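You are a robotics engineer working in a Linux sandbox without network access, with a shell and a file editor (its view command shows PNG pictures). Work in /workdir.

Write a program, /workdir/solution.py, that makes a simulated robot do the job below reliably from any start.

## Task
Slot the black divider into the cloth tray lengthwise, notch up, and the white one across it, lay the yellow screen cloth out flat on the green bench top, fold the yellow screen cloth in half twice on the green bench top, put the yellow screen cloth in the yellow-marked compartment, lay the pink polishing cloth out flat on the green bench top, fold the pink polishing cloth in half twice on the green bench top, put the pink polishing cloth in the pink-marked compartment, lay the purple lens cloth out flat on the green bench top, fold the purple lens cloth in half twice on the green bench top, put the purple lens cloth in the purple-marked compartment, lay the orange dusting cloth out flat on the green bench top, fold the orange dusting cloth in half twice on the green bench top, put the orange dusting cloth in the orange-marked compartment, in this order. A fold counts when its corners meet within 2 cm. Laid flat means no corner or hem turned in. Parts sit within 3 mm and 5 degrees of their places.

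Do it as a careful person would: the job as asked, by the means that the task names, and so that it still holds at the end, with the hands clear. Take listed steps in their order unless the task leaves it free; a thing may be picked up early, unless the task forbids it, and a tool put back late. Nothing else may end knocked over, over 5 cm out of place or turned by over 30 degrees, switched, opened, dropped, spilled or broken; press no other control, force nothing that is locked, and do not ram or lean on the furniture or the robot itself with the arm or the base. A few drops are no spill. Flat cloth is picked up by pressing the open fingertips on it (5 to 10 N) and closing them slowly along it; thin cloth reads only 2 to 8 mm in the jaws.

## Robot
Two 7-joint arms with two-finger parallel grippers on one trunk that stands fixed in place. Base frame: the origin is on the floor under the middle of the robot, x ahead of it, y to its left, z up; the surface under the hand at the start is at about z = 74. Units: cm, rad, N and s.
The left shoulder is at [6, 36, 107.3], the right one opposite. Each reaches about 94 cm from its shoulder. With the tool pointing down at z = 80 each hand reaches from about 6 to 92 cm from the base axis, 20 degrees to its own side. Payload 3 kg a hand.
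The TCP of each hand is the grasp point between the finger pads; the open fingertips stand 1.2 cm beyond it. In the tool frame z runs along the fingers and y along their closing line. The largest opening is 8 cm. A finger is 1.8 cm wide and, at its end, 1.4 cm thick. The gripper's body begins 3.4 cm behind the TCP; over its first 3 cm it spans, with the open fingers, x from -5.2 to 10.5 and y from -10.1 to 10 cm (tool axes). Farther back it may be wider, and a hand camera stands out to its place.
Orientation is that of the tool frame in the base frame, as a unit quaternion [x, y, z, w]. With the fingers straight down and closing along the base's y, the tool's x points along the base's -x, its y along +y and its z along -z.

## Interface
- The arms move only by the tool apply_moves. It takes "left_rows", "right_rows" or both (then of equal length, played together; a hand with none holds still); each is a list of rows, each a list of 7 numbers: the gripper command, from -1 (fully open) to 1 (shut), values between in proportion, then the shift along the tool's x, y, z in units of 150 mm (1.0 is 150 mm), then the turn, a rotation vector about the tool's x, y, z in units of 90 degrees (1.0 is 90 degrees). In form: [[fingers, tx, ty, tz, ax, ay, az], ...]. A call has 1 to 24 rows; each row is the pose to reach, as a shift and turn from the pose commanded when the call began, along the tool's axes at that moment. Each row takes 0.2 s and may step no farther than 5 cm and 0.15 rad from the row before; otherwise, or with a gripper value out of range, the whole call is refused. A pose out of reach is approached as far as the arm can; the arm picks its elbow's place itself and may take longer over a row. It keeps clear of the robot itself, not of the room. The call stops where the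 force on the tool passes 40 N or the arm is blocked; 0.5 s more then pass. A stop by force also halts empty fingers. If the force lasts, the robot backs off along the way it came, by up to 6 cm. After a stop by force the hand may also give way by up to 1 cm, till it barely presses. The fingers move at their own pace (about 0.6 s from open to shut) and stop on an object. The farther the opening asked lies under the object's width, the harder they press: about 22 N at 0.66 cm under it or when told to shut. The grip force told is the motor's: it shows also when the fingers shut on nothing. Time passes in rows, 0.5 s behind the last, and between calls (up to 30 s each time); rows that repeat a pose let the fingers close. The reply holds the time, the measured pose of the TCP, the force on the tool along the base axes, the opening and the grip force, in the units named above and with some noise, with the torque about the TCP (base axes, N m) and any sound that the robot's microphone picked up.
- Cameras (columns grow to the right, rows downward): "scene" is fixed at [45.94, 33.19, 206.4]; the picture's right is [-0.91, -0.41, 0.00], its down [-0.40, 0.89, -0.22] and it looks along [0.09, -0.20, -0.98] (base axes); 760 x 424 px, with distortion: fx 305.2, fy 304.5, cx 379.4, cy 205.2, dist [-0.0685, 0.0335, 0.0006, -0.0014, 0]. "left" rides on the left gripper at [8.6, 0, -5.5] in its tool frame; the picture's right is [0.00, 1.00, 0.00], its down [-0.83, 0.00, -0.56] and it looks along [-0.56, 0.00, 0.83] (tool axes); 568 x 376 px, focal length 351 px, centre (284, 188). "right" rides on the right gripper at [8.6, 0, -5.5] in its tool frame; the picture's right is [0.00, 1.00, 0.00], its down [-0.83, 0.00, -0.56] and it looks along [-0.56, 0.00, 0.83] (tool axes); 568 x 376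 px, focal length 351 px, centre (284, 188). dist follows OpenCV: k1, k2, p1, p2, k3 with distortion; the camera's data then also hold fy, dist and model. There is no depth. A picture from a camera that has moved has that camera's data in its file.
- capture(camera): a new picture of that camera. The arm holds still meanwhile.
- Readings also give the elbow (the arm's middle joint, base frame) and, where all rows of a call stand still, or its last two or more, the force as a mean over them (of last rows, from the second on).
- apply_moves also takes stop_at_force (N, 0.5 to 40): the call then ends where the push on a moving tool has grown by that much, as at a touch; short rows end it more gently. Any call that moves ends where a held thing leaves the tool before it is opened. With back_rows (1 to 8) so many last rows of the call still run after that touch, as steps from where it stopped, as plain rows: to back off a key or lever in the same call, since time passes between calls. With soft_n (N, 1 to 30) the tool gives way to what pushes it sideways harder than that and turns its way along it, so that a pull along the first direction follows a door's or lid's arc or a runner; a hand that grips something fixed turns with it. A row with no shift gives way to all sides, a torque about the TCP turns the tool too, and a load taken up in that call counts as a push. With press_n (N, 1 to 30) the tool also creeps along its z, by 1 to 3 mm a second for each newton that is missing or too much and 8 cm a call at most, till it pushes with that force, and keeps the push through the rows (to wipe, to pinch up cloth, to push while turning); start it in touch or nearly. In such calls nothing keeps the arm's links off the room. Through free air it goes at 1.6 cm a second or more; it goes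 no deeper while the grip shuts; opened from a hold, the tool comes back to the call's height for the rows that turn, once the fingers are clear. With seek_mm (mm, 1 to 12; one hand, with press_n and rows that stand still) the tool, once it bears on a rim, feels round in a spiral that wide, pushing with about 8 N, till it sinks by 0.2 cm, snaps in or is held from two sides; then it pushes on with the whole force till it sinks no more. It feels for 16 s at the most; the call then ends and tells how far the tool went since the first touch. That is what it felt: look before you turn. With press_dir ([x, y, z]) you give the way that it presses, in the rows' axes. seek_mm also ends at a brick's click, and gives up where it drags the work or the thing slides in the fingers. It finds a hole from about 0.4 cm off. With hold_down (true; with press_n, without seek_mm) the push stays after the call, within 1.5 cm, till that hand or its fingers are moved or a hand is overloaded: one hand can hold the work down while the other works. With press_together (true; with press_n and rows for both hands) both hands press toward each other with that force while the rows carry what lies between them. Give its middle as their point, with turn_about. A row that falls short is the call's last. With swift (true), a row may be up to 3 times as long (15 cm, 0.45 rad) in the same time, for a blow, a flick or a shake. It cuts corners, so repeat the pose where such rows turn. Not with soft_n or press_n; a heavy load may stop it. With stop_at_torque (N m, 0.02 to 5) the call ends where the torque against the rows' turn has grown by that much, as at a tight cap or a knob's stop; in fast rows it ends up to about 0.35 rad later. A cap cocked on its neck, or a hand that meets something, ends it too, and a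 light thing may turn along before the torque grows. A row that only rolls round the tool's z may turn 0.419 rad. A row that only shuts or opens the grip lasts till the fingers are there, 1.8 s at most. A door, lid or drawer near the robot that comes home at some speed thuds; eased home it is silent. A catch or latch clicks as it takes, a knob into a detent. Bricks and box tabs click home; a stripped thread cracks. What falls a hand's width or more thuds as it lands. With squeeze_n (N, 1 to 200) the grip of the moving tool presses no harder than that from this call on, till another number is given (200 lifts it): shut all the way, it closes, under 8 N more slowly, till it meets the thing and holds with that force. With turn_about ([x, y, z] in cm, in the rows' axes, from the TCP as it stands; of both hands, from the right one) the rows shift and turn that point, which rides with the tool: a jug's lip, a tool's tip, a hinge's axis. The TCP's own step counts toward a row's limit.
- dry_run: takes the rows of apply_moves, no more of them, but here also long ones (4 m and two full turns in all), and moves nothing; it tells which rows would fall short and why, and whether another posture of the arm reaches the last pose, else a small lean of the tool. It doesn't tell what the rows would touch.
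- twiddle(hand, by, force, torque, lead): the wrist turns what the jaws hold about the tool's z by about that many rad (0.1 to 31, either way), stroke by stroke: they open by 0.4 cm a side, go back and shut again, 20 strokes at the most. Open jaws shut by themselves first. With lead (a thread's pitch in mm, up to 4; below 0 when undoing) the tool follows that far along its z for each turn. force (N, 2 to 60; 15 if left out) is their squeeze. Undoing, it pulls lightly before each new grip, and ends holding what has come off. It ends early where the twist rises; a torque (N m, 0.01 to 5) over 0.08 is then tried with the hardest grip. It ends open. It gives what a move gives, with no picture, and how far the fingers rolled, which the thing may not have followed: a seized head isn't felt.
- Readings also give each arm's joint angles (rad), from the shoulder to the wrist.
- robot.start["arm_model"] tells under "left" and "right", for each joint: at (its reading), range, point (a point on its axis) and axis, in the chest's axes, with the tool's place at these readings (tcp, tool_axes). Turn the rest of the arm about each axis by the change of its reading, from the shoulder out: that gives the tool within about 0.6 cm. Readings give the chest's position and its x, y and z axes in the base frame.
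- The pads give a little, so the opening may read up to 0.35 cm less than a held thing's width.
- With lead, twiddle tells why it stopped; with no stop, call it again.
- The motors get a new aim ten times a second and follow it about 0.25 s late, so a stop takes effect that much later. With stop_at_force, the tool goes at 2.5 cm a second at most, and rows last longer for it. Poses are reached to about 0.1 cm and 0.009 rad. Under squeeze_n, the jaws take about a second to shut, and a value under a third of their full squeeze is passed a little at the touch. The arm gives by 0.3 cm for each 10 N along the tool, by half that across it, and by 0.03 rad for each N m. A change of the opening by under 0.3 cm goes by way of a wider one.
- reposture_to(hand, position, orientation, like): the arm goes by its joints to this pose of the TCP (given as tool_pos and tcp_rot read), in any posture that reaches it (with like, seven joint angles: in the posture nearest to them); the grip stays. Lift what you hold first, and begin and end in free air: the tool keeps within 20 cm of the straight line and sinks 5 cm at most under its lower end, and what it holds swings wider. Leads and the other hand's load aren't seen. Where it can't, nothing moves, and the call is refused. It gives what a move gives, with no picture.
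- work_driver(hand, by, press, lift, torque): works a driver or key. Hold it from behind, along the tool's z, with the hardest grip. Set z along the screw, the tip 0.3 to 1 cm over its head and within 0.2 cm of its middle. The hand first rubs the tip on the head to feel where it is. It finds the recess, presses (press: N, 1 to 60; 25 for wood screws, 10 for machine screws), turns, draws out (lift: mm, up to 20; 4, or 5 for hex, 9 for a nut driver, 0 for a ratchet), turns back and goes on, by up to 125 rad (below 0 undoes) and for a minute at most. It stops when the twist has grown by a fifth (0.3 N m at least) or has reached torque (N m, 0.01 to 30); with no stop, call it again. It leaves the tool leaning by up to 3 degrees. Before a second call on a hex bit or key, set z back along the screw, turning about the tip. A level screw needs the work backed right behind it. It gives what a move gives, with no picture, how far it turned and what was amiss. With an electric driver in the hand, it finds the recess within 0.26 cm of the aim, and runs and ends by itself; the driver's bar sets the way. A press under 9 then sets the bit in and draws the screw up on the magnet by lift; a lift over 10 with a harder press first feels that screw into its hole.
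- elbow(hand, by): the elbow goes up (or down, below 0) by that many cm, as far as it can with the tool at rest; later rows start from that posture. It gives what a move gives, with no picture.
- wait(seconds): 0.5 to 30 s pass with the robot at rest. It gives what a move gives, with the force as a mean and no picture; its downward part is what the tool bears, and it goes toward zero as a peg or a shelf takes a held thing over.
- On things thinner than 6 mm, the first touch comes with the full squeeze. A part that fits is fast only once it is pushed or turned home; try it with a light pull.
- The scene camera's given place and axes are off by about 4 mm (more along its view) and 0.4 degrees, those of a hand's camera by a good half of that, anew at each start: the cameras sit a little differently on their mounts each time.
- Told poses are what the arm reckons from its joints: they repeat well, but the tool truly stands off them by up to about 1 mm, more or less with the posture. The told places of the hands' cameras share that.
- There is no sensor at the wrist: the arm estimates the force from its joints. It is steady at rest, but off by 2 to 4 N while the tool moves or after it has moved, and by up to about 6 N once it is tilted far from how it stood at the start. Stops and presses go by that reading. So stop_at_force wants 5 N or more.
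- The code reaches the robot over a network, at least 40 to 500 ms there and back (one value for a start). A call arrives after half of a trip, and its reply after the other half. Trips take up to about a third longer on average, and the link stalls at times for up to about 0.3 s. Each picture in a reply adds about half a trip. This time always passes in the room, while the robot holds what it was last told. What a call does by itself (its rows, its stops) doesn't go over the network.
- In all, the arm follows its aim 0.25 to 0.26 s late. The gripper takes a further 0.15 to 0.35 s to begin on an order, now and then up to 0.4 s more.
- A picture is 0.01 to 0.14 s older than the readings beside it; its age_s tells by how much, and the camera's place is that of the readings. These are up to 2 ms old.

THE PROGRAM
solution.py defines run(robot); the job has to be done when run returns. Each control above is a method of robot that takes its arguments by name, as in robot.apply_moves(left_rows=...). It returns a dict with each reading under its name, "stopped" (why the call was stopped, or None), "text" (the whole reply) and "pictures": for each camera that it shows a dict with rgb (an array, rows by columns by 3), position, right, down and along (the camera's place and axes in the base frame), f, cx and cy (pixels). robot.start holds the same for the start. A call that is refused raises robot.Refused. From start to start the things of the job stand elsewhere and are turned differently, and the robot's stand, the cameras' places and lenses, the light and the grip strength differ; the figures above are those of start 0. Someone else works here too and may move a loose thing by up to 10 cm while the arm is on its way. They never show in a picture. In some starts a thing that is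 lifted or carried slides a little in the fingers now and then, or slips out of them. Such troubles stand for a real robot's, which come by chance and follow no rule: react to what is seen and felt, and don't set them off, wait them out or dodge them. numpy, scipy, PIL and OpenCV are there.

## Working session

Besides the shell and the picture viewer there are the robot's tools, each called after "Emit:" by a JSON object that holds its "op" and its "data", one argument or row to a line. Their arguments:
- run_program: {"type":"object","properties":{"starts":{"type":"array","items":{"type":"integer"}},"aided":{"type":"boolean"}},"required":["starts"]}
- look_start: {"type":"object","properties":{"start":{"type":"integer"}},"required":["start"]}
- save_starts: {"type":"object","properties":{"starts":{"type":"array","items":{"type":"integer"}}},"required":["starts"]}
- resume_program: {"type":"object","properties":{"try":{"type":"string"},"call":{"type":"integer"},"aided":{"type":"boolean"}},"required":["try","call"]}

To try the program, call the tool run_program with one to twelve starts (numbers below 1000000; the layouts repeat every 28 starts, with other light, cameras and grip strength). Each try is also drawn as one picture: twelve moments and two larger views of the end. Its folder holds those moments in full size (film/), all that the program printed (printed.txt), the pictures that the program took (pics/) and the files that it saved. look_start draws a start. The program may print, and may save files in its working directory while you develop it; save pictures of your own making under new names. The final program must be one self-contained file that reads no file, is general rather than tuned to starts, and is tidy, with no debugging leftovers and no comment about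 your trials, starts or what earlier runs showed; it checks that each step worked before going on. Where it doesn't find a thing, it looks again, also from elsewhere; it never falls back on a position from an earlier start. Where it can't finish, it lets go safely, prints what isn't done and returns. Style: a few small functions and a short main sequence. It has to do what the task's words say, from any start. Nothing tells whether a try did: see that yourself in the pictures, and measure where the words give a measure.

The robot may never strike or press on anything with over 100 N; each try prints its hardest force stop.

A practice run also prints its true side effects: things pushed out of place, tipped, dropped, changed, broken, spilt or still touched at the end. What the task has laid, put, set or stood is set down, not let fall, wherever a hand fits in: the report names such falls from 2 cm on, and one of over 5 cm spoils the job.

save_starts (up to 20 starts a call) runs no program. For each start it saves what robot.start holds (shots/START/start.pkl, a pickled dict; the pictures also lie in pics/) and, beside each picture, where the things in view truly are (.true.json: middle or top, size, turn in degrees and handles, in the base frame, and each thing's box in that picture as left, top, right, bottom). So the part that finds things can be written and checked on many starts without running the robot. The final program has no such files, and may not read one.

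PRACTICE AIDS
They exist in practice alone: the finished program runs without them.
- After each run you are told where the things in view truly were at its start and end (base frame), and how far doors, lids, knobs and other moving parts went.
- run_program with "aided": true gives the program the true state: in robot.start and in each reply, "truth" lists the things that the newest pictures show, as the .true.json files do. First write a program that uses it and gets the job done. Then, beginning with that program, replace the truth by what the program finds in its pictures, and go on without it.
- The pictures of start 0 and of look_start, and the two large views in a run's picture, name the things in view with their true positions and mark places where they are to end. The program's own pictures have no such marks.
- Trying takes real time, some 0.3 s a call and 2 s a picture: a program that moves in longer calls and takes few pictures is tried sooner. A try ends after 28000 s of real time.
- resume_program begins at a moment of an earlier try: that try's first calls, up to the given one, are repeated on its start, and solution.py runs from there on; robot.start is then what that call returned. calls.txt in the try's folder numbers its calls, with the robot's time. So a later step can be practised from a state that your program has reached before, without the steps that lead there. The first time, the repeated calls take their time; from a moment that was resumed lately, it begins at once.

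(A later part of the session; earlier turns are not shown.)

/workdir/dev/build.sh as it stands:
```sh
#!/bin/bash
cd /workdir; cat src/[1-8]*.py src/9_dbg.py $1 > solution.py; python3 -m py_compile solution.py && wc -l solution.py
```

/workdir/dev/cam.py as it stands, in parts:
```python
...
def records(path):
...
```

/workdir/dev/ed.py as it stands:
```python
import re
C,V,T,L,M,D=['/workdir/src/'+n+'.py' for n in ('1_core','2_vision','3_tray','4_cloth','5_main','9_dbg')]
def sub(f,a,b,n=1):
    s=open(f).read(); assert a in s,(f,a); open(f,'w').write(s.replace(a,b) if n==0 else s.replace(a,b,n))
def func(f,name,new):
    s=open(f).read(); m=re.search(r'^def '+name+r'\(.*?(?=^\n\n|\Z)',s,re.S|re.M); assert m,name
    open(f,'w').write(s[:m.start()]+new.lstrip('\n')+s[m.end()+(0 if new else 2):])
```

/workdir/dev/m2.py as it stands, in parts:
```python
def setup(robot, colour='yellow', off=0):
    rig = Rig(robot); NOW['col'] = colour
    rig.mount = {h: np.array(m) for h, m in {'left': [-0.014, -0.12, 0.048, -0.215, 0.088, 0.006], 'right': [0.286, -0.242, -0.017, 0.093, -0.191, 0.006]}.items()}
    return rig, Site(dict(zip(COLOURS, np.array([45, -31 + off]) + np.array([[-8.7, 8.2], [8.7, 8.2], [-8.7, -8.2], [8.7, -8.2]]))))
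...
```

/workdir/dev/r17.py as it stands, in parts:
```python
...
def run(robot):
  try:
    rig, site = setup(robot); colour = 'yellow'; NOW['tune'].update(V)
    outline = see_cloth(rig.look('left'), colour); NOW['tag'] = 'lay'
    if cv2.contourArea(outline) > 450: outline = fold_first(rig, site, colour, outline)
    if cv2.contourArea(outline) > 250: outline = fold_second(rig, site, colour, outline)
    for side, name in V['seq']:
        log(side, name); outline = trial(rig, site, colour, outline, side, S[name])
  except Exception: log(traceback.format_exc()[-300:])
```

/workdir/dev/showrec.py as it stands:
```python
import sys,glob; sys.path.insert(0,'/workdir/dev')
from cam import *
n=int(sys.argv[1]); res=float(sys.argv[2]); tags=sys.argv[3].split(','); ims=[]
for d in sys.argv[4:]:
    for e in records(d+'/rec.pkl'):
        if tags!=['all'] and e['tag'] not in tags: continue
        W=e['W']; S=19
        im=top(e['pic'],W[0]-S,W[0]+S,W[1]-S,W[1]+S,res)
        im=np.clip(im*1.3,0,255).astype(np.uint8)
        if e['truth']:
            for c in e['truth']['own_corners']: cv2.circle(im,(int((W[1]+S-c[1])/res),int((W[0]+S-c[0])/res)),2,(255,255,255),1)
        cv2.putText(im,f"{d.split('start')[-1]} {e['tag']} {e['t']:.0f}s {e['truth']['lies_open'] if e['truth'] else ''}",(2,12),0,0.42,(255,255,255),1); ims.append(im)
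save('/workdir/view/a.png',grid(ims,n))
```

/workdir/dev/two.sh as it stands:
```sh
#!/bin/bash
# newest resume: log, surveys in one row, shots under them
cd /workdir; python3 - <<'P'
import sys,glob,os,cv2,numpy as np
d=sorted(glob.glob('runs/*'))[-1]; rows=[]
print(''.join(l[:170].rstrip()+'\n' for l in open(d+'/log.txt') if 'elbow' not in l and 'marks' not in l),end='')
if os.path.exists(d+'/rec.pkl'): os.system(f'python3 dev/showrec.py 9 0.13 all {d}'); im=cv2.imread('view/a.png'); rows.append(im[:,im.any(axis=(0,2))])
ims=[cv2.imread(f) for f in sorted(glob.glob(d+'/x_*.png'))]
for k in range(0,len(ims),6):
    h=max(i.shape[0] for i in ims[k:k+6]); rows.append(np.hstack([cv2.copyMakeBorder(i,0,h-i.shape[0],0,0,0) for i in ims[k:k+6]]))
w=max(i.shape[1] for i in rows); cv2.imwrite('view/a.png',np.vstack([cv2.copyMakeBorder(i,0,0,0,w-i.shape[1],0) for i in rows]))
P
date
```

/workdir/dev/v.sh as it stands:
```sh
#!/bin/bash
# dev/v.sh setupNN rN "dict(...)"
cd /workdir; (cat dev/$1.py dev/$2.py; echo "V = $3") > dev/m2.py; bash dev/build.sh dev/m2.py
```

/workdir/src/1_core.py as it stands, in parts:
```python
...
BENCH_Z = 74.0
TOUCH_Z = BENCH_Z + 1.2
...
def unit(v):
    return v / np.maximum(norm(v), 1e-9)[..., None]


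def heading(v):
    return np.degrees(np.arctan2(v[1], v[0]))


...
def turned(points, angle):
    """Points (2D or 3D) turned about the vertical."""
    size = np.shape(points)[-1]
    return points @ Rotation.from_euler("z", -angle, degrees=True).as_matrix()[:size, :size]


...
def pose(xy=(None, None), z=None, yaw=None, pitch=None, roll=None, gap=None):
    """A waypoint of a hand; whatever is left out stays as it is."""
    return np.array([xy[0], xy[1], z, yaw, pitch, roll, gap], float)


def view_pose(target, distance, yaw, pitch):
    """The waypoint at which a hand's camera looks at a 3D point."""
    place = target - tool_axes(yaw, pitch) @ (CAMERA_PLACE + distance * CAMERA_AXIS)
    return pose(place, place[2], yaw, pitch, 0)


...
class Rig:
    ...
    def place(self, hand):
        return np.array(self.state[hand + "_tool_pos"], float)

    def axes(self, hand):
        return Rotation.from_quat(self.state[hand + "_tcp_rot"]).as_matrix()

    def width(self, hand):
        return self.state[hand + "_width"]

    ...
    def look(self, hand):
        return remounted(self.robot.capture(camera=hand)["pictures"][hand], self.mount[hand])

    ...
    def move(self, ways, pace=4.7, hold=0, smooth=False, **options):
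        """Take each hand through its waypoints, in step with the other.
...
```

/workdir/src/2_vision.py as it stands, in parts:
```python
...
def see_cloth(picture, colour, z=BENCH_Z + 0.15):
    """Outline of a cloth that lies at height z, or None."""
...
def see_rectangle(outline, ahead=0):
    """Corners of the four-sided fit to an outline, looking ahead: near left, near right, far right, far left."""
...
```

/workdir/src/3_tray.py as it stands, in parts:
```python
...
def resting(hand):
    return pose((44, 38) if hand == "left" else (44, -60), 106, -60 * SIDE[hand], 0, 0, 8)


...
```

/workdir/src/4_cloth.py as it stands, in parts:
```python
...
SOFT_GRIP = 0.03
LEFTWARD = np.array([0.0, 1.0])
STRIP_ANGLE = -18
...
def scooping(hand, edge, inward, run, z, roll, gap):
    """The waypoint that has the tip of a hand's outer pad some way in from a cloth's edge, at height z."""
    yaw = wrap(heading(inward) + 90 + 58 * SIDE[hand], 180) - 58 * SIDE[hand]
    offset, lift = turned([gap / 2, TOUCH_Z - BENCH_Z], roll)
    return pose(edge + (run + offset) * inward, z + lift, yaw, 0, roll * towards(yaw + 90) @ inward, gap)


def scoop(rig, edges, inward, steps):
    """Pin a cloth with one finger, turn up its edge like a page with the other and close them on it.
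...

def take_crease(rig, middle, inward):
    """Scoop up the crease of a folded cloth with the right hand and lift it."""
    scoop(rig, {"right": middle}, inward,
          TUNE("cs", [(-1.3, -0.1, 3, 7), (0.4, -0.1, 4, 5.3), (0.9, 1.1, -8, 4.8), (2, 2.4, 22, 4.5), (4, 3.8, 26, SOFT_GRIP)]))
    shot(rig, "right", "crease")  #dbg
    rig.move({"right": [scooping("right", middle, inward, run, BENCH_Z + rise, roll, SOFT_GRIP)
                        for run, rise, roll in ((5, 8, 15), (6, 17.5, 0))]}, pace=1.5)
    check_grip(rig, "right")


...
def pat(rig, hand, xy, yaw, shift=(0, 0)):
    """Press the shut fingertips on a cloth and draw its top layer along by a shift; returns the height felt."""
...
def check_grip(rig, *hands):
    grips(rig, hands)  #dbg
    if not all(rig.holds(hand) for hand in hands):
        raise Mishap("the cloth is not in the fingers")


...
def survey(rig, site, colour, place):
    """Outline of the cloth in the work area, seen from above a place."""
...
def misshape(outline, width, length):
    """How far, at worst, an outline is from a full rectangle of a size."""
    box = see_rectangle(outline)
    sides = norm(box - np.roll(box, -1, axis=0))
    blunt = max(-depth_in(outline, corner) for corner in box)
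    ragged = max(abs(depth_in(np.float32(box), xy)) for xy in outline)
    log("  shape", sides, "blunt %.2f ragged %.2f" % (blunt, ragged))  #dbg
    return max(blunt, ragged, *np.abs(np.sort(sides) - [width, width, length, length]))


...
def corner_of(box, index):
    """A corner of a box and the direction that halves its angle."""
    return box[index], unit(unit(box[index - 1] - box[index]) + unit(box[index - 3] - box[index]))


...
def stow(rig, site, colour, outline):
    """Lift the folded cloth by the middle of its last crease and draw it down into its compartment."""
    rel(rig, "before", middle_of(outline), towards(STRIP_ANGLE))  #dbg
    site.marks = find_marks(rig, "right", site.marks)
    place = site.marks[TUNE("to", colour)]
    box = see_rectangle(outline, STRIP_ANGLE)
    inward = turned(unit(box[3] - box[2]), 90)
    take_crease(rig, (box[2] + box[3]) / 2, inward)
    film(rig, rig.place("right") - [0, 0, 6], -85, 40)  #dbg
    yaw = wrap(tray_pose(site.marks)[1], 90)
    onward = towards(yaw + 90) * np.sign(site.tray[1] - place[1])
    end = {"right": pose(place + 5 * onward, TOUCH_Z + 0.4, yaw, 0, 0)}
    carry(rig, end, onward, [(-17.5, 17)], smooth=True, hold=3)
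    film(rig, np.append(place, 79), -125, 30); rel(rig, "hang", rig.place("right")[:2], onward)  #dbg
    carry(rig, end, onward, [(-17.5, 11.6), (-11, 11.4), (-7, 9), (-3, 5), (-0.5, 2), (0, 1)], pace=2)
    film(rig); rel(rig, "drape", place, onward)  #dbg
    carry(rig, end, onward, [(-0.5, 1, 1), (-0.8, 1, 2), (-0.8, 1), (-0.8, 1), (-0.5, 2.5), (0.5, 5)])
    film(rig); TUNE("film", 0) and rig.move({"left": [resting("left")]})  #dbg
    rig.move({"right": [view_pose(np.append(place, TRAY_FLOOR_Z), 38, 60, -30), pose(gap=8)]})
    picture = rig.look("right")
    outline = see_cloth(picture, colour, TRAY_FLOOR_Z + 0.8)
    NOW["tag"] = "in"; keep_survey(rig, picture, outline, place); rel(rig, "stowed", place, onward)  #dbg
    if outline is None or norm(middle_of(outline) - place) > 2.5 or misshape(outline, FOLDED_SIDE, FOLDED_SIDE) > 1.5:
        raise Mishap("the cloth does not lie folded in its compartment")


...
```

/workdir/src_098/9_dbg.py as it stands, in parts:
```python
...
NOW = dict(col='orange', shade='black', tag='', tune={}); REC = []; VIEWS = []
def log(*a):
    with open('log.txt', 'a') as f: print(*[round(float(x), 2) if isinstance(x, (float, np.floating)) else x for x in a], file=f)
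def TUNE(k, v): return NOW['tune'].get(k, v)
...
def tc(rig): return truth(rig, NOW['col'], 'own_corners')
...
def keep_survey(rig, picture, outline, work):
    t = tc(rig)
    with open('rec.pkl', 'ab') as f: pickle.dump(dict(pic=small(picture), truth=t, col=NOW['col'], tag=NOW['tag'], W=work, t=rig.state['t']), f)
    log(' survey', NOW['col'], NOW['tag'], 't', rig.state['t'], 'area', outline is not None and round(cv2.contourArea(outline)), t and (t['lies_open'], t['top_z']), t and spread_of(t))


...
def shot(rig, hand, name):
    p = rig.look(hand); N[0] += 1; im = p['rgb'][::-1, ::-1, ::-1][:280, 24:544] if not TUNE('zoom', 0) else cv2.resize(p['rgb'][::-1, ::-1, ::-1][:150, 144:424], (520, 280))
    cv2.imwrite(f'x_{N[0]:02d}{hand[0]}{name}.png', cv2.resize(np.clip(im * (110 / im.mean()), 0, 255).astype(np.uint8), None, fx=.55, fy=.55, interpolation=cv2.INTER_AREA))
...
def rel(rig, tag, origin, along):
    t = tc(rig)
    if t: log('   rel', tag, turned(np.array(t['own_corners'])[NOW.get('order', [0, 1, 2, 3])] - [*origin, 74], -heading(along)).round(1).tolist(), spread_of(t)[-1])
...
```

View /workdir/view/a.png

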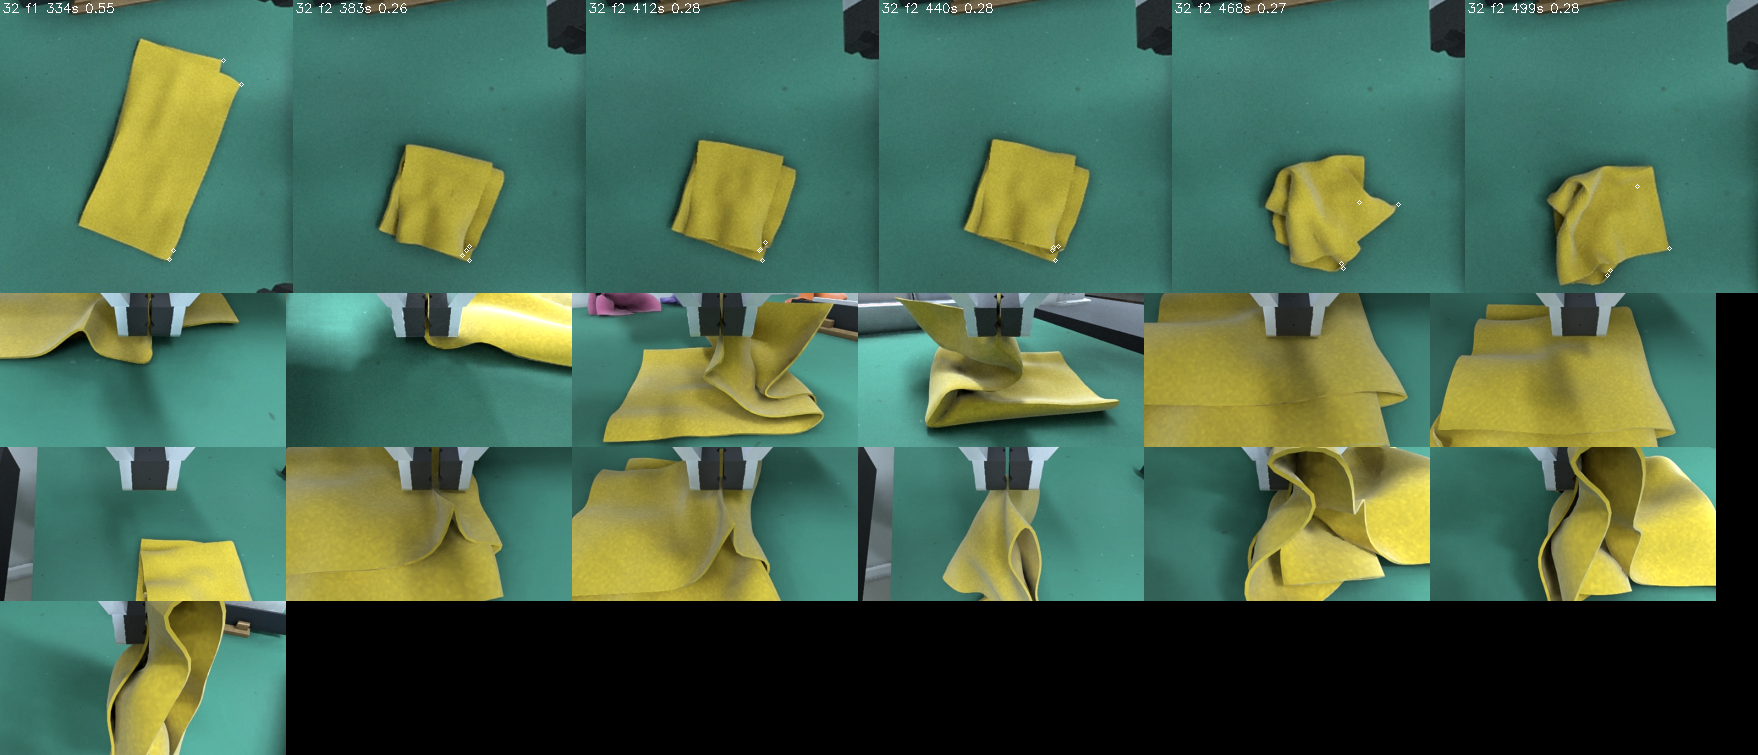

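```bash
cd /workdir; head -6 runs/102_start32/trace.txt | sed 's/ q\[[^]]*\]//g' | cut -c1-200; grep -E "^3(4[89]|5[0-6])" runs/101_start32/trace.txt | sed 's/ q\[[^]]*\]//g' | cut -c1-200; cat > /tmp/b.py <<'P'
import sys; sys.path.insert(0,'/workdir/dev')
import cam,glob,numpy as np
for d in ('081','101'):
    for e in list(cam.records(glob.glob('/workdir/runs/'+d+'*')[0]+'/rec.pkl'))[:1]: print(d,e['t'],e['truth']['own_corners'], e['truth']['top_z'])
P
python3 /tmp/b.py; sed -n 128p runs/081_start32/calls.txt; grep -n capture runs/101_start32/calls.txt | tail -9
```

```text
303.2 l [ 47.73  16.61  75.88 -91.7    2.92   0.04   4.84] F[-0.9  0.6  0. ] r [47.   -4.98 75.8  88.54  3.24 -0.12  4.76] F[ 1.  -0.5  1. ] {} 
305.4 l [ 47.71  16.57  75.45 -91.7    2.76   0.04   4.84] F[-2.3  0.9  2.2] {'stop_at_force': 5} stopped in row 8 (left hand): the force on the tool changed by as much as was asked; the commanded pos
307.5 r [47.07 -4.97 75.41 88.54  3.24 -0.12  4.76] F[ 1.  -0.2  0.3] {'stop_at_force': 5} stopped in row 7 (right hand): the force on the tool changed by as much as was asked; the commanded pose now 
315.4 l [ 47.78  16.53  75.45 -91.46   2.67   0.12   0.26] F[-2.   2.5  6.5] r [47.15 -5.09 75.37 87.98  2.84 -0.19  0.23] F[ 0.1 -0.5  4.7] {} 
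316.4 l [ 47.65  16.62  78.04 -91.94   3.16  -0.19   0.26] F[-1.5  0.5 -2.4] r [47.08 -5.13 78.02 88.53  2.67  0.28  0.23] F[ 0.2 -0.2 -0.3] {} 
318.2 l [ 47.71  16.62  89.14 -91.3    3.16  -0.05   0.26] F[-1.9 -1.2 -1.2] r [47.1  -5.14 89.19 88.45  3.4   0.21  0.23] F[-0.1  0.8 -2.1] {} 
355.1 l [ 47.91  16.45  75.45 -92.27   2.83   0.14   0.26] F[-1.6  0.8  3.9] r [46.96 -5.18 75.37 87.33  3.33 -0.17  0.23] F[1.6 0.7 4.7] {} 
356.1 l [ 47.8   16.48  78.03 -92.68   3.24   0.08   0.26] F[-0.7  0.6  0.1] r [46.9  -5.21 78.04 87.4   2.75  0.22  0.23] F[ 0.5  1.4 -0.2] {} 
081 300.4 [[58.5, -7.9, 74.3], [34.6, -5.5, 74.1], [35.1, 18.6, 74.4], [60.3, 17.2, 74.7]] 75.3
101 340.1 [[58.9, -8.1, 74.3], [34.3, -6.3, 74.1], [35.2, 18.6, 74.2], [60.5, 17.2, 74.5]] 74.6
128 300.5 s capture
175:175 425.0 s capture
176:176 425.1 s capture
177:177 425.2 s capture
178:178 425.3 s capture
184:184 439.4 s capture
207:207 485.8 s capture
218:218 508.9 s capture
223:223 522.9 s capture
229:229 538.5 s capture
```

```bash
cd /workdir; cat dev/r11.py; cat > /tmp/e.py <<'P'
exec(open('dev/ed.py').read())
sub(L,"*np.abs(np.sort(sides) - [width, width, length, length]))","*0.6 * np.abs(np.sort(sides) - [width, width, length, length]))")
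sub('dev/r17.py',"""    outline = see_cloth(rig.look('left'), colour); NOW['tag'] = 'lay'
""","""    NOW['tag'] = 'lay'; outline = survey(rig, site, colour, site.work - [5, 0])
    NOW['order'] = list(np.argsort(-np.array(tc(rig)['own_corners'])[:, 2]))
    box = see_rectangle(outline, STRIP_ANGLE); along = unit(box[2] + box[3] - box[0] - box[1])
    rig.move({"left": [pose(box[0] + 22 * LEFTWARD, BENCH_Z + 30, pitch=0)]})
    for share in V.get('press', (0.25, 0.75, 0.5)): log(pat(rig, "right", box[2] + share * (box[3] - box[2]) - 1 * along, heading(along)) - TOUCH_Z)
    outline = survey(rig, site, colour, box.mean(0))
""")
P
python3 /tmp/e.py; bash dev/v.sh setup32 r17 "dict(f1=2,f2=3,seq=[(2,'A'),(0,'B')])"
```

```text
def run(robot):
    rig, site = setup(robot); colour = 'yellow'; NOW['tune'].update(V)
    try:
        stow(rig, site, colour, see_cloth(rig.look('left'), colour))
    except Exception: log(traceback.format_exc().split('\n')[-4:])
1289 solution.py
```

Emit:
{"op": "resume_program", "data": {
  "try": "072_start32",
  "call": 194,
  "aided": true
}}

```text
start 32: the program ran to its end; ended at 561 s after 48 calls; force stops 0; side effects: none; picture: runs/103_start32/film.png
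truly, at the start (base frame, cm): black divider middle [68.6, 5.7, 76.5], turned -80.0 degrees; white divider middle [73.8, 6.6, 76.5], turned -80.0 degrees; yellow screen cloth middle [35.2, 27.4, 75.7], its own corners [[38.9, 26.5, 74.1], [34.3, 35.1, 74.1], [31.3, 21.8, 74.6], [36.6, 16.1, 74.2]], 22% lying open; green bench top top [63.0, 2.5, 74.0], turned 90.0 degrees; yellow-marked compartment top [36.3, -22.8, 74.4], turned -90.0 degrees; pink polishing cloth middle [37.8, 51.6, 75.8], its own corners [[39.9, 44.9, 74.1], [32.3, 53.0, 74.1], [33.4, 63.5, 74.1], [42.4, 48.2, 74.2]], 38% lying open; pink-marked compartment top [53.7, -22.8, 74.4], turned -90.0 degrees; purple lens cloth middle [59.2, 52.7, 75.5], its own corners [[61.9, 57.5, 74.1], [56.0, 63.1, 74.1], [49.4, 58.6, 75.8], [58.7, 49.1, 74.1]], 38% lying open; purple-marked compartment top [36.3, -39.2, 74.4], turned -90.0 degrees; orange dusting cloth middle [64.5, 19.1, 77.4], its own corners [[62.5, 12.9, 74.9], [57.1, 19.4, 74.1], [61.9, 18.4, 78.7], [74.6, 16.9, 77.0]], 23% lying open; orange-marked compartment top [53.7, -39.2, 74.4], turned -90.0 degrees; divider stand middle [71.2, 6.1, 75.0], turned -80.0 degrees; cloth tray middle [45.0, -31.0, 76.0], turned -90.0 degrees
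truly, at the end (base frame, cm): black divider middle [45.0, -31.0, 76.1], turned -180.0 degrees; white divider middle [45.0, -30.9, 76.1], turned -90.0 degrees; yellow screen cloth middle [38.1, 10.8, 74.9], its own corners [[32.3, 11.3, 74.1], [38.7, 3.4, 75.8], [38.2, 3.7, 74.1], [32.3, 8.6, 74.1]], 29% lying open; green bench top top [63.0, 2.5, 74.0], turned 90.0 degrees; yellow-marked compartment top [36.3, -22.8, 74.4], turned -90.0 degrees; pink polishing cloth middle [37.8, 51.6, 75.8], its own corners [[39.9, 44.9, 74.1], [32.3, 53.0, 74.1], [33.4, 63.5, 74.1], [42.4, 48.2, 74.2]], 38% lying open; pink-marked compartment top [53.7, -22.8, 74.4], turned -90.0 degrees; purple lens cloth middle [59.2, 52.7, 75.5], its own corners [[61.9, 57.5, 74.1], [56.0, 63.1, 74.1], [49.4, 58.6, 75.8], [58.7, 49.1, 74.1]], 38% lying open; orange dusting cloth middle [84.3, 33.4, 76.1], its own corners [[79.6, 31.6, 74.1], [77.7, 32.6, 74.1], [78.4, 37.2, 74.2], [85.6, 31.7, 74.1]], 25% lying open; orange-marked compartment top [53.7, -39.2, 74.4], turned -90.0 degrees; cloth tray middle [45.0, -31.0, 76.0], turned -90.0 degrees
```

```bash
cd /workdir; bash dev/two.sh
```

```text
 survey yellow lay t 466.9 area 160 (0.27, 75.7) [0.4 0.5 0.9 0.9 1.1 1.2]
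0.72
0.67
0.65
 survey yellow lay t 497.8 area 160 (0.26, 75.5) [0.5 0.5 0.9 0.9 1.  1.2]
2 A
   rel before [[12.5, 6.1, 0.8], [12.7, 5.8, 0.5], [11.7, 6.4, 0.2], [12.0, 6.1, 0.1]] 1.2
   scoop 513.5 {'right': (74.01, 0.21)}
   grips 0.21 28.4 [ 6.6  1.1 10.3]
   rel hang [[1.0, 6.6, 5.8], [0.5, 4.1, 1.5], [-0.8, 4.8, 1.5], [-0.9, 5.3, 2.5]] 5.0
   rel laid [[9.9, 6.7, 0.7], [15.4, 1.6, 0.1], [13.7, 1.9, 0.1], [12.5, 7.1, 0.2]] 7.5
 survey yellow lay t 527.5 area 181 (0.31, 77.4) [1.8 2.7 5.3 6.1 6.2 7.5]
0 B
   rel before [[3.8, -7.3, 0.7], [-1.2, -1.7, 0.1], [0.5, -2.2, 0.1], [1.1, -7.5, 0.2]] 7.5
   scoop 543.2 {'right': (74.29, 0.7)}
   grips 0.52 27.7 [1.3 1.3 3.2]
   rel hang [[-1.1, -6.6, 9.9], [-1.3, -1.2, 13.0], [-1.7, -2.0, 12.9], [-1.6, -7.1, 10.2]] 6.5
   rel laid [[6.0, -6.7, 1.8], [-1.9, -0.2, 0.1], [-1.4, -2.9, 0.1], [5.4, -6.5, 0.1]] 10.3
 survey yellow lay t 560.4 area 170 (0.29, 77.8) [ 1.8  2.7  7.7  8.4  9.6 10.3]
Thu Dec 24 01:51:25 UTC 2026
```

View /workdir/view/a.png

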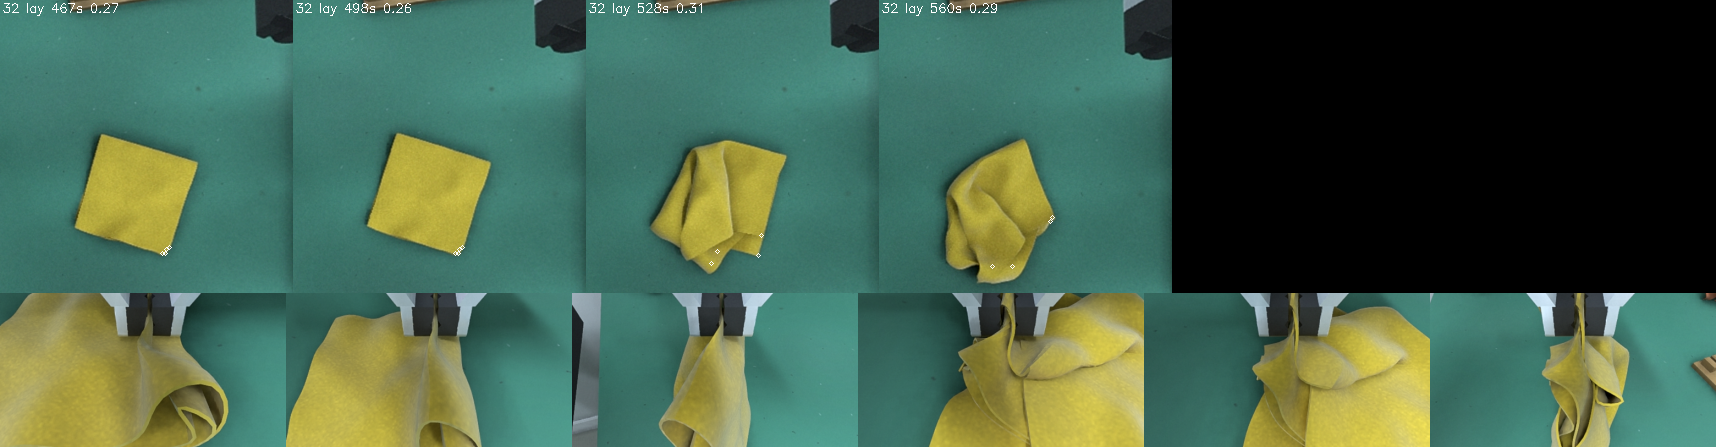

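```bash
cd /workdir; cat > /tmp/e.py <<'P'
exec(open('dev/ed.py').read())
func(L,'take_crease','''def take_hems(rig, middle, inward):
    """Scoop up the four hems of a folded cloth with the right hand and lift it."""
    scoop(rig, {"right": middle}, inward,
          TUNE("cs", [(-1.1, -0.1, 3.6, 5.2), (-0.3, -0.1, 4.4, 4.4), (0.3, -0.1, 4.4, 4.4), (1, -0.1, 5, 3.7),
                      (1.45, 0.9, -6, 3.3), (2.2, 1.2, -2, 2.8), (3.6, 1, 4, 1.8), (5.2, 1.1, 4, SOFT_GRIP)]))
    shot(rig, "right", "hems")  #dbg
    rig.move({"right": [scooping("right", middle, inward, run, BENCH_Z + rise, 0, SOFT_GRIP)
                        for run, rise in ((5, 4), (7, 9), (11, 17.5))]}, pace=1.5)
    shot(rig, "right", "hems")  #dbg
    check_grip(rig, "right")
''')
sub(L,'''    inward = turned(unit(box[3] - box[2]), 90)
    take_crease(rig, (box[2] + box[3]) / 2, inward)
''','''    take_hems(rig, box[0] + TUNE("share", 0.5) * (box[1] - box[0]), turned(unit(box[1] - box[0]), 90))
''')
open('dev/r11.py','w').write('''def run(robot):
  try:
    rig, site = setup(robot); colour = 'yellow'; NOW['tune'].update(V)
    outline = see_cloth(rig.look('left'), colour); box = see_rectangle(outline, STRIP_ANGLE); along = unit(box[2] + box[3] - box[0] - box[1])
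    rig.move({"left": [pose(box[0] + 22 * LEFTWARD, BENCH_Z + 30, pitch=0)]})
    NOW['order'] = list(np.argsort(-np.array(tc(rig)['own_corners'])[:, 2]))
    for share in V.get('press', (0.3, 0.7)): pat(rig, "right", box[2] + share * (box[3] - box[2]) - 1 * along, heading(along))
    stow(rig, site, colour, outline)
  except Exception: log(traceback.format_exc()[-300:])
''')
P
python3 /tmp/e.py; bash dev/v.sh setup32 r11 "dict(film=1)"
```

```text
1268 solution.py
```

Emit:
{"op": "resume_program", "data": {
  "try": "072_start32",
  "call": 194,
  "aided": true
}}

```text
start 32: the program ran to its end; ended at 521 s after 31 calls; force stops 0; side effects: none; picture: runs/104_start32/film.png
truly, at the start (base frame, cm): black divider middle [68.6, 5.7, 76.5], turned -80.0 degrees; white divider middle [73.8, 6.6, 76.5], turned -80.0 degrees; yellow screen cloth middle [35.2, 27.4, 75.7], its own corners [[38.9, 26.5, 74.1], [34.3, 35.1, 74.1], [31.3, 21.8, 74.6], [36.6, 16.1, 74.2]], 22% lying open; green bench top top [63.0, 2.5, 74.0], turned 90.0 degrees; yellow-marked compartment top [36.3, -22.8, 74.4], turned -90.0 degrees; pink polishing cloth middle [37.8, 51.6, 75.8], its own corners [[39.9, 44.9, 74.1], [32.3, 53.0, 74.1], [33.4, 63.5, 74.1], [42.4, 48.2, 74.2]], 38% lying open; pink-marked compartment top [53.7, -22.8, 74.4], turned -90.0 degrees; purple lens cloth middle [59.2, 52.7, 75.5], its own corners [[61.9, 57.5, 74.1], [56.0, 63.1, 74.1], [49.4, 58.6, 75.8], [58.7, 49.1, 74.1]], 38% lying open; purple-marked compartment top [36.3, -39.2, 74.4], turned -90.0 degrees; orange dusting cloth middle [64.5, 19.1, 77.4], its own corners [[62.5, 12.9, 74.9], [57.1, 19.4, 74.1], [61.9, 18.4, 78.7], [74.6, 16.9, 77.0]], 23% lying open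; orange-marked compartment top [53.7, -39.2, 74.4], turned -90.0 degrees; divider stand middle [71.2, 6.1, 75.0], turned -80.0 degrees; cloth tray middle [45.0, -31.0, 76.0], turned -90.0 degrees
truly, at the end (base frame, cm): black divider middle [45.0, -31.0, 76.1], turned -180.0 degrees; white divider middle [45.0, -30.9, 76.1], turned -90.0 degrees; yellow screen cloth middle [36.0, -19.0, 75.4], its own corners [[30.1, -30.3, 74.8], [29.8, -30.5, 74.5], [30.7, -8.1, 74.1], [30.6, -8.1, 74.4]], 46% lying open; green bench top top [63.0, 2.5, 74.0], turned 90.0 degrees; yellow-marked compartment top [36.3, -22.8, 74.4], turned -90.0 degrees; pink polishing cloth middle [37.8, 51.6, 75.8], its own corners [[39.9, 44.9, 74.1], [32.3, 53.0, 74.1], [33.4, 63.5, 74.1], [42.4, 48.2, 74.2]], 38% lying open; pink-marked compartment top [53.7, -22.8, 74.4], turned -90.0 degrees; purple lens cloth middle [59.2, 52.7, 75.5], its own corners [[61.9, 57.5, 74.1], [56.0, 63.1, 74.1], [49.4, 58.6, 75.8], [58.7, 49.1, 74.1]], 38% lying open; purple-marked compartment top [36.3, -39.2, 74.4], turned -90.0 degrees; orange dusting cloth middle [84.3, 33.4, 76.1], its own corners [[79.6, 31.6, 74.1], [77.7, 32.6, 74.1], [78.4, 37.2, 74.2], [85.6, 31.7, 74.1]], 25% lying open; orange-marked compartment top [53.7, -39.2, 74.4], turned -90.0 degrees; cloth tray middle [45.0, -31.0, 76.0], turned -90.0 degrees
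```

```bash
cd /workdir; bash dev/two.sh
```

```text
   rel before [[-6.0, -6.3, 0.8], [-6.2, -5.8, 0.6], [-5.3, -6.5, 0.2], [-5.6, -6.1, 0.1]] 1.2
   scoop 497.5 {'right': (74.0, 1.04)}
   grips 1.04 27.3 [3.4 4.4 0.8]
   rel hang [[-4.6, -3.4, 17.8], [-4.5, -2.9, 18.2], [-11.5, -3.3, 0.6], [-11.6, -3.1, 0.1]] 19.4
   rel drape [[6.9, -6.2, 2.7], [5.0, -5.2, 4.2], [-14.7, -5.6, 0.4], [-14.7, -5.5, 0.1]] 21.8
 survey yellow in t 521.3 area 225 (0.46, 78.4) [ 0.3  0.5 22.2 22.2 22.4 22.4]
   rel stowed [[7.7, -6.5, 0.5], [7.5, -6.2, 0.8], [-14.7, -5.6, 0.4], [-14.7, -5.5, 0.1]] 22.4
  shape [18.24 12.22 17.36 13.  ] blunt 0.89 ragged 0.67
 last):
  File "solution.py", line 1266, in run
    stow(rig, site, colour, outline)
    ~~~~^^^^^^^^^^^^^^^^^^^^^^^^^^^^
  File "solution.py", line 1114, in stow
    raise Mishap("the cloth does not lie folded in its compartment")
<run_path>.Mishap: the cloth does not lie folded in its compartment

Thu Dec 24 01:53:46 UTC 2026
```

View /workdir/view/a.png

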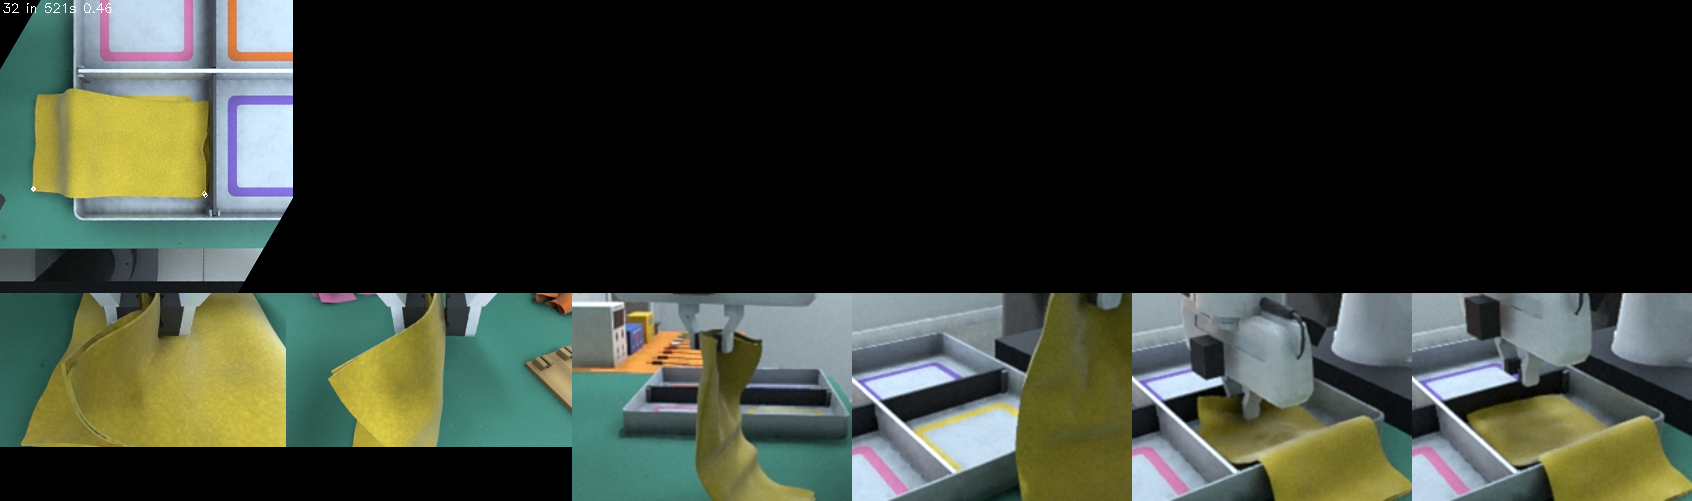

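```bash
cd /workdir; cat > dev/r18.py <<'P'
G = SOFT_GRIP
S = dict(
 D1=(45, 0, [(-1, -0.1, 4, 5), (0, -0.1, 4.7, 4), (1, -0.1, 5.8, 3), (1.25, 0.9, -7, 2.75), (1.6, 1.6, -8, 2.6), (2.8, 1.4, 0, 2.2), (4.6, 1.2, 0, G)]),
 D2=(45, 0, [(-1, -0.1, 3.4, 6), (0, -0.1, 3.9, 5), (1.5, -0.1, 5, 3.5), (1.8, 1.0, -7, 3.2), (2.3, 1.9, -6, 3), (3.6, 1.6, 8, 2.4), (5.4, 1.3, 8, G)]),
 H1=(0, 1.0, [(-1.1, -0.1, 3.8, 5.2), (-0.3, -0.1, 4.4, 4.4), (0.9, -0.1, 4.4, 4.4), (1.6, -0.1, 5, 3.7), (2.05, 0.9, -6, 3.3), (2.7, 1.4, -2, 2.8), (4.2, 1.2, 2, 1.8), (5.8, 1.2, 0, G)]),
 H2=(90, -1.1, [(-1.1, -0.1, 4.4, 4.4), (-0.3, -0.1, 5, 3.6), (0.7, -0.1, 6, 2.6), (1.1, 0.9, -7, 2.2), (1.6, 1.2, -2, 2), (2.8, 1.1, 0, 1.5), (4.2, 1.2, 0, G)]))
def allc(rig, tag):
    d = (np.array(tc(rig)['own_corners'])[NOW['order']] - rig.place('right')) @ rig.axes('right')
    log('   ', tag, rig.width('right'), d.round(1).tolist())
def trial(rig, site, colour, outline, turn, inset, steps):
    box = see_rectangle(outline, STRIP_ANGLE); tip, diag = corner_of(box, 1)
    inward = turned(diag, turn - 45); edge = tip + inset * turned(inward, 90)
    rel(rig, 'before', tip, inward)
    scoop(rig, {"right": edge}, inward, steps); shot(rig, 'right', 'sc')
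    def go(*steps): rig.move({"right": [scooping("right", edge, inward, run, BENCH_Z + rise, 0, gap) for run, rise, gap in steps]}, pace=1.5)
    go((5.5, 3.5, G)); allc(rig, 'up'); shot(rig, 'right', 'up')
    go((2.4, 1.1, G), (2, 1.1, 1), (1, 1.1, 2), (0, 1.1, 3), (0, 1.1, 3), (-1.5, 1.1, 3), (-2.8, 0.55, 3), (-2.8, 0.55, 3), (-2.8, 5, 3))
    rig.move({"right": [view_pose(np.append(box.mean(0), BENCH_Z), 30, 70, -30), pose(gap=8)]})
    picture = rig.look('right'); outline = see_cloth(picture, colour, BENCH_Z + 0.5); keep_survey(rig, picture, outline, box.mean(0))
    return outline
def run(robot):
  try:
    rig, site = setup(robot); colour = 'yellow'; NOW['tune'].update(V)
    outline = see_cloth(rig.look('left'), colour); box = see_rectangle(outline, STRIP_ANGLE); along = unit(box[2] + box[3] - box[0] - box[1])
    rig.move({"left": [pose(box[0] + 22 * LEFTWARD, BENCH_Z + 30, pitch=0), resting('left')]})
    NOW['order'] = list(np.argsort(-np.array(tc(rig)['own_corners'])[:, 2]))
    for name in V['seq']:
        log(name); outline = trial(rig, site, colour, outline, *S[name])
  except Exception: log(traceback.format_exc()[-300:])
P
sed -i 's/showrec.py 9 0.13/showrec.py 9 0.17/' dev/two.sh; bash dev/v.sh setup32 r18 "dict(zoom=0,seq=['D1','D2','H2','H1'])"
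```

```text
1288 solution.py
```

Emit:
{"op": "resume_program", "data": {
  "try": "072_start32",
  "call": 194,
  "aided": true
}}

```text
start 32: the program ran to its end; ended at 552 s after 42 calls; force stops 0; side effects: none; picture: runs/105_start32/film.png
truly, at the start (base frame, cm): black divider middle [68.6, 5.7, 76.5], turned -80.0 degrees; white divider middle [73.8, 6.6, 76.5], turned -80.0 degrees; yellow screen cloth middle [35.2, 27.4, 75.7], its own corners [[38.9, 26.5, 74.1], [34.3, 35.1, 74.1], [31.3, 21.8, 74.6], [36.6, 16.1, 74.2]], 22% lying open; green bench top top [63.0, 2.5, 74.0], turned 90.0 degrees; yellow-marked compartment top [36.3, -22.8, 74.4], turned -90.0 degrees; pink polishing cloth middle [37.8, 51.6, 75.8], its own corners [[39.9, 44.9, 74.1], [32.3, 53.0, 74.1], [33.4, 63.5, 74.1], [42.4, 48.2, 74.2]], 38% lying open; pink-marked compartment top [53.7, -22.8, 74.4], turned -90.0 degrees; purple lens cloth middle [59.2, 52.7, 75.5], its own corners [[61.9, 57.5, 74.1], [56.0, 63.1, 74.1], [49.4, 58.6, 75.8], [58.7, 49.1, 74.1]], 38% lying open; purple-marked compartment top [36.3, -39.2, 74.4], turned -90.0 degrees; orange dusting cloth middle [64.5, 19.1, 77.4], its own corners [[62.5, 12.9, 74.9], [57.1, 19.4, 74.1], [61.9, 18.4, 78.7], [74.6, 16.9, 77.0]], 23% lying open; orange-marked compartment top [53.7, -39.2, 74.4], turned -90.0 degrees; divider stand middle [71.2, 6.1, 75.0], turned -80.0 degrees; cloth tray middle [45.0, -31.0, 76.0], turned -90.0 degrees
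truly, at the end (base frame, cm): black divider middle [45.0, -31.0, 76.1], turned -180.0 degrees; white divider middle [45.0, -30.9, 76.1], turned -90.0 degrees; yellow screen cloth middle [39.9, 8.1, 74.6], its own corners [[31.0, 6.0, 74.5], [31.9, 5.3, 75.5], [34.6, 4.4, 74.1], [34.8, 4.4, 74.2]], 28% lying open; green bench top top [63.0, 2.5, 74.0], turned 90.0 degrees; yellow-marked compartment top [36.3, -22.8, 74.4], turned -90.0 degrees; pink polishing cloth middle [37.8, 51.6, 75.8], its own corners [[39.9, 44.9, 74.1], [32.3, 53.0, 74.1], [33.4, 63.5, 74.1], [42.4, 48.2, 74.2]], 38% lying open; pink-marked compartment top [53.7, -22.8, 74.4], turned -90.0 degrees; purple lens cloth middle [59.2, 52.7, 75.5], its own corners [[61.9, 57.5, 74.1], [56.0, 63.1, 74.1], [49.4, 58.6, 75.8], [58.7, 49.1, 74.1]], 38% lying open; purple-marked compartment top [36.3, -39.2, 74.4], turned -90.0 degrees; orange dusting cloth middle [84.3, 33.4, 76.1], its own corners [[79.6, 31.6, 74.1], [77.7, 32.6, 74.1], [78.4, 37.2, 74.2], [85.6, 31.7, 74.1]], 25% lying open; orange-marked compartment top [53.7, -39.2, 74.4], turned -90.0 degrees; divider stand middle [71.4, 6.2, 75.0], turned -81.0 degrees
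```

```bash
cd /workdir; bash dev/two.sh
```

```text
D1
   rel before [[0.0, 0.2, 0.7], [0.2, 0.5, 0.5], [0.5, -0.7, 0.2], [0.5, -0.2, 0.1]] 1.2
   scoop 477.8 {'right': (74.07, 0.18)}
    up 0.18 [[-0.6, -0.0, 0.8], [-0.5, 4.6, 2.8], [0.6, 4.5, 3.6], [0.2, 4.8, 4.5]]
 survey yellow  t 485.5 area 161 (0.27, 75.7) [0.6 0.8 1.  1.2 1.4 1.5]
D2
   rel before [[0.4, 0.2, 1.5], [0.5, 0.6, 0.8], [1.1, -0.4, 0.5], [1.0, 0.1, 0.1]] 1.5
   scoop 499.5 {'right': (74.0, 0.26)}
    up 0.26 [[-0.3, -0.1, 0.3], [-0.5, 0.0, 0.3], [0.2, 2.9, 2.0], [-0.0, 4.2, 4.3]]
 survey yellow  t 507.4 area 158 (0.26, 76.1) [0.8 1.  1.1 1.2 1.6 1.9]
H2
   rel before [[0.6, -0.7, 1.9], [0.3, -0.2, 1.4], [-0.1, -1.1, 1.1], [0.6, -1.1, 0.1]] 1.9
   scoop 521.4 {'right': (74.06, 0.31)}
    up 0.31 [[-1.3, 0.1, -1.3], [-0.3, -0.0, -0.9], [-1.0, -0.0, -0.4], [0.0, -4.9, 4.5]]
 survey yellow  t 530.3 area 161 (0.27, 75.6) [0.7 0.8 0.9 1.  1.3 1.5]
H1
   rel before [[0.6, 0.1, 1.4], [0.1, -0.0, 0.8], [0.9, 0.1, 0.5], [0.9, 0.7, 0.1]] 1.5
   scoop 544.4 {'right': (74.07, 0.49)}
    up 0.47 [[-0.1, -0.2, -1.8], [0.3, 0.2, 0.0], [0.5, 0.1, 1.1], [0.2, 4.5, 4.3]]
 survey yellow  t 551.5 area 162 (0.28, 76.1) [0.2 1.5 3.2 3.3 4.  4.1]
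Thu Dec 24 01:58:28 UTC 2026
```

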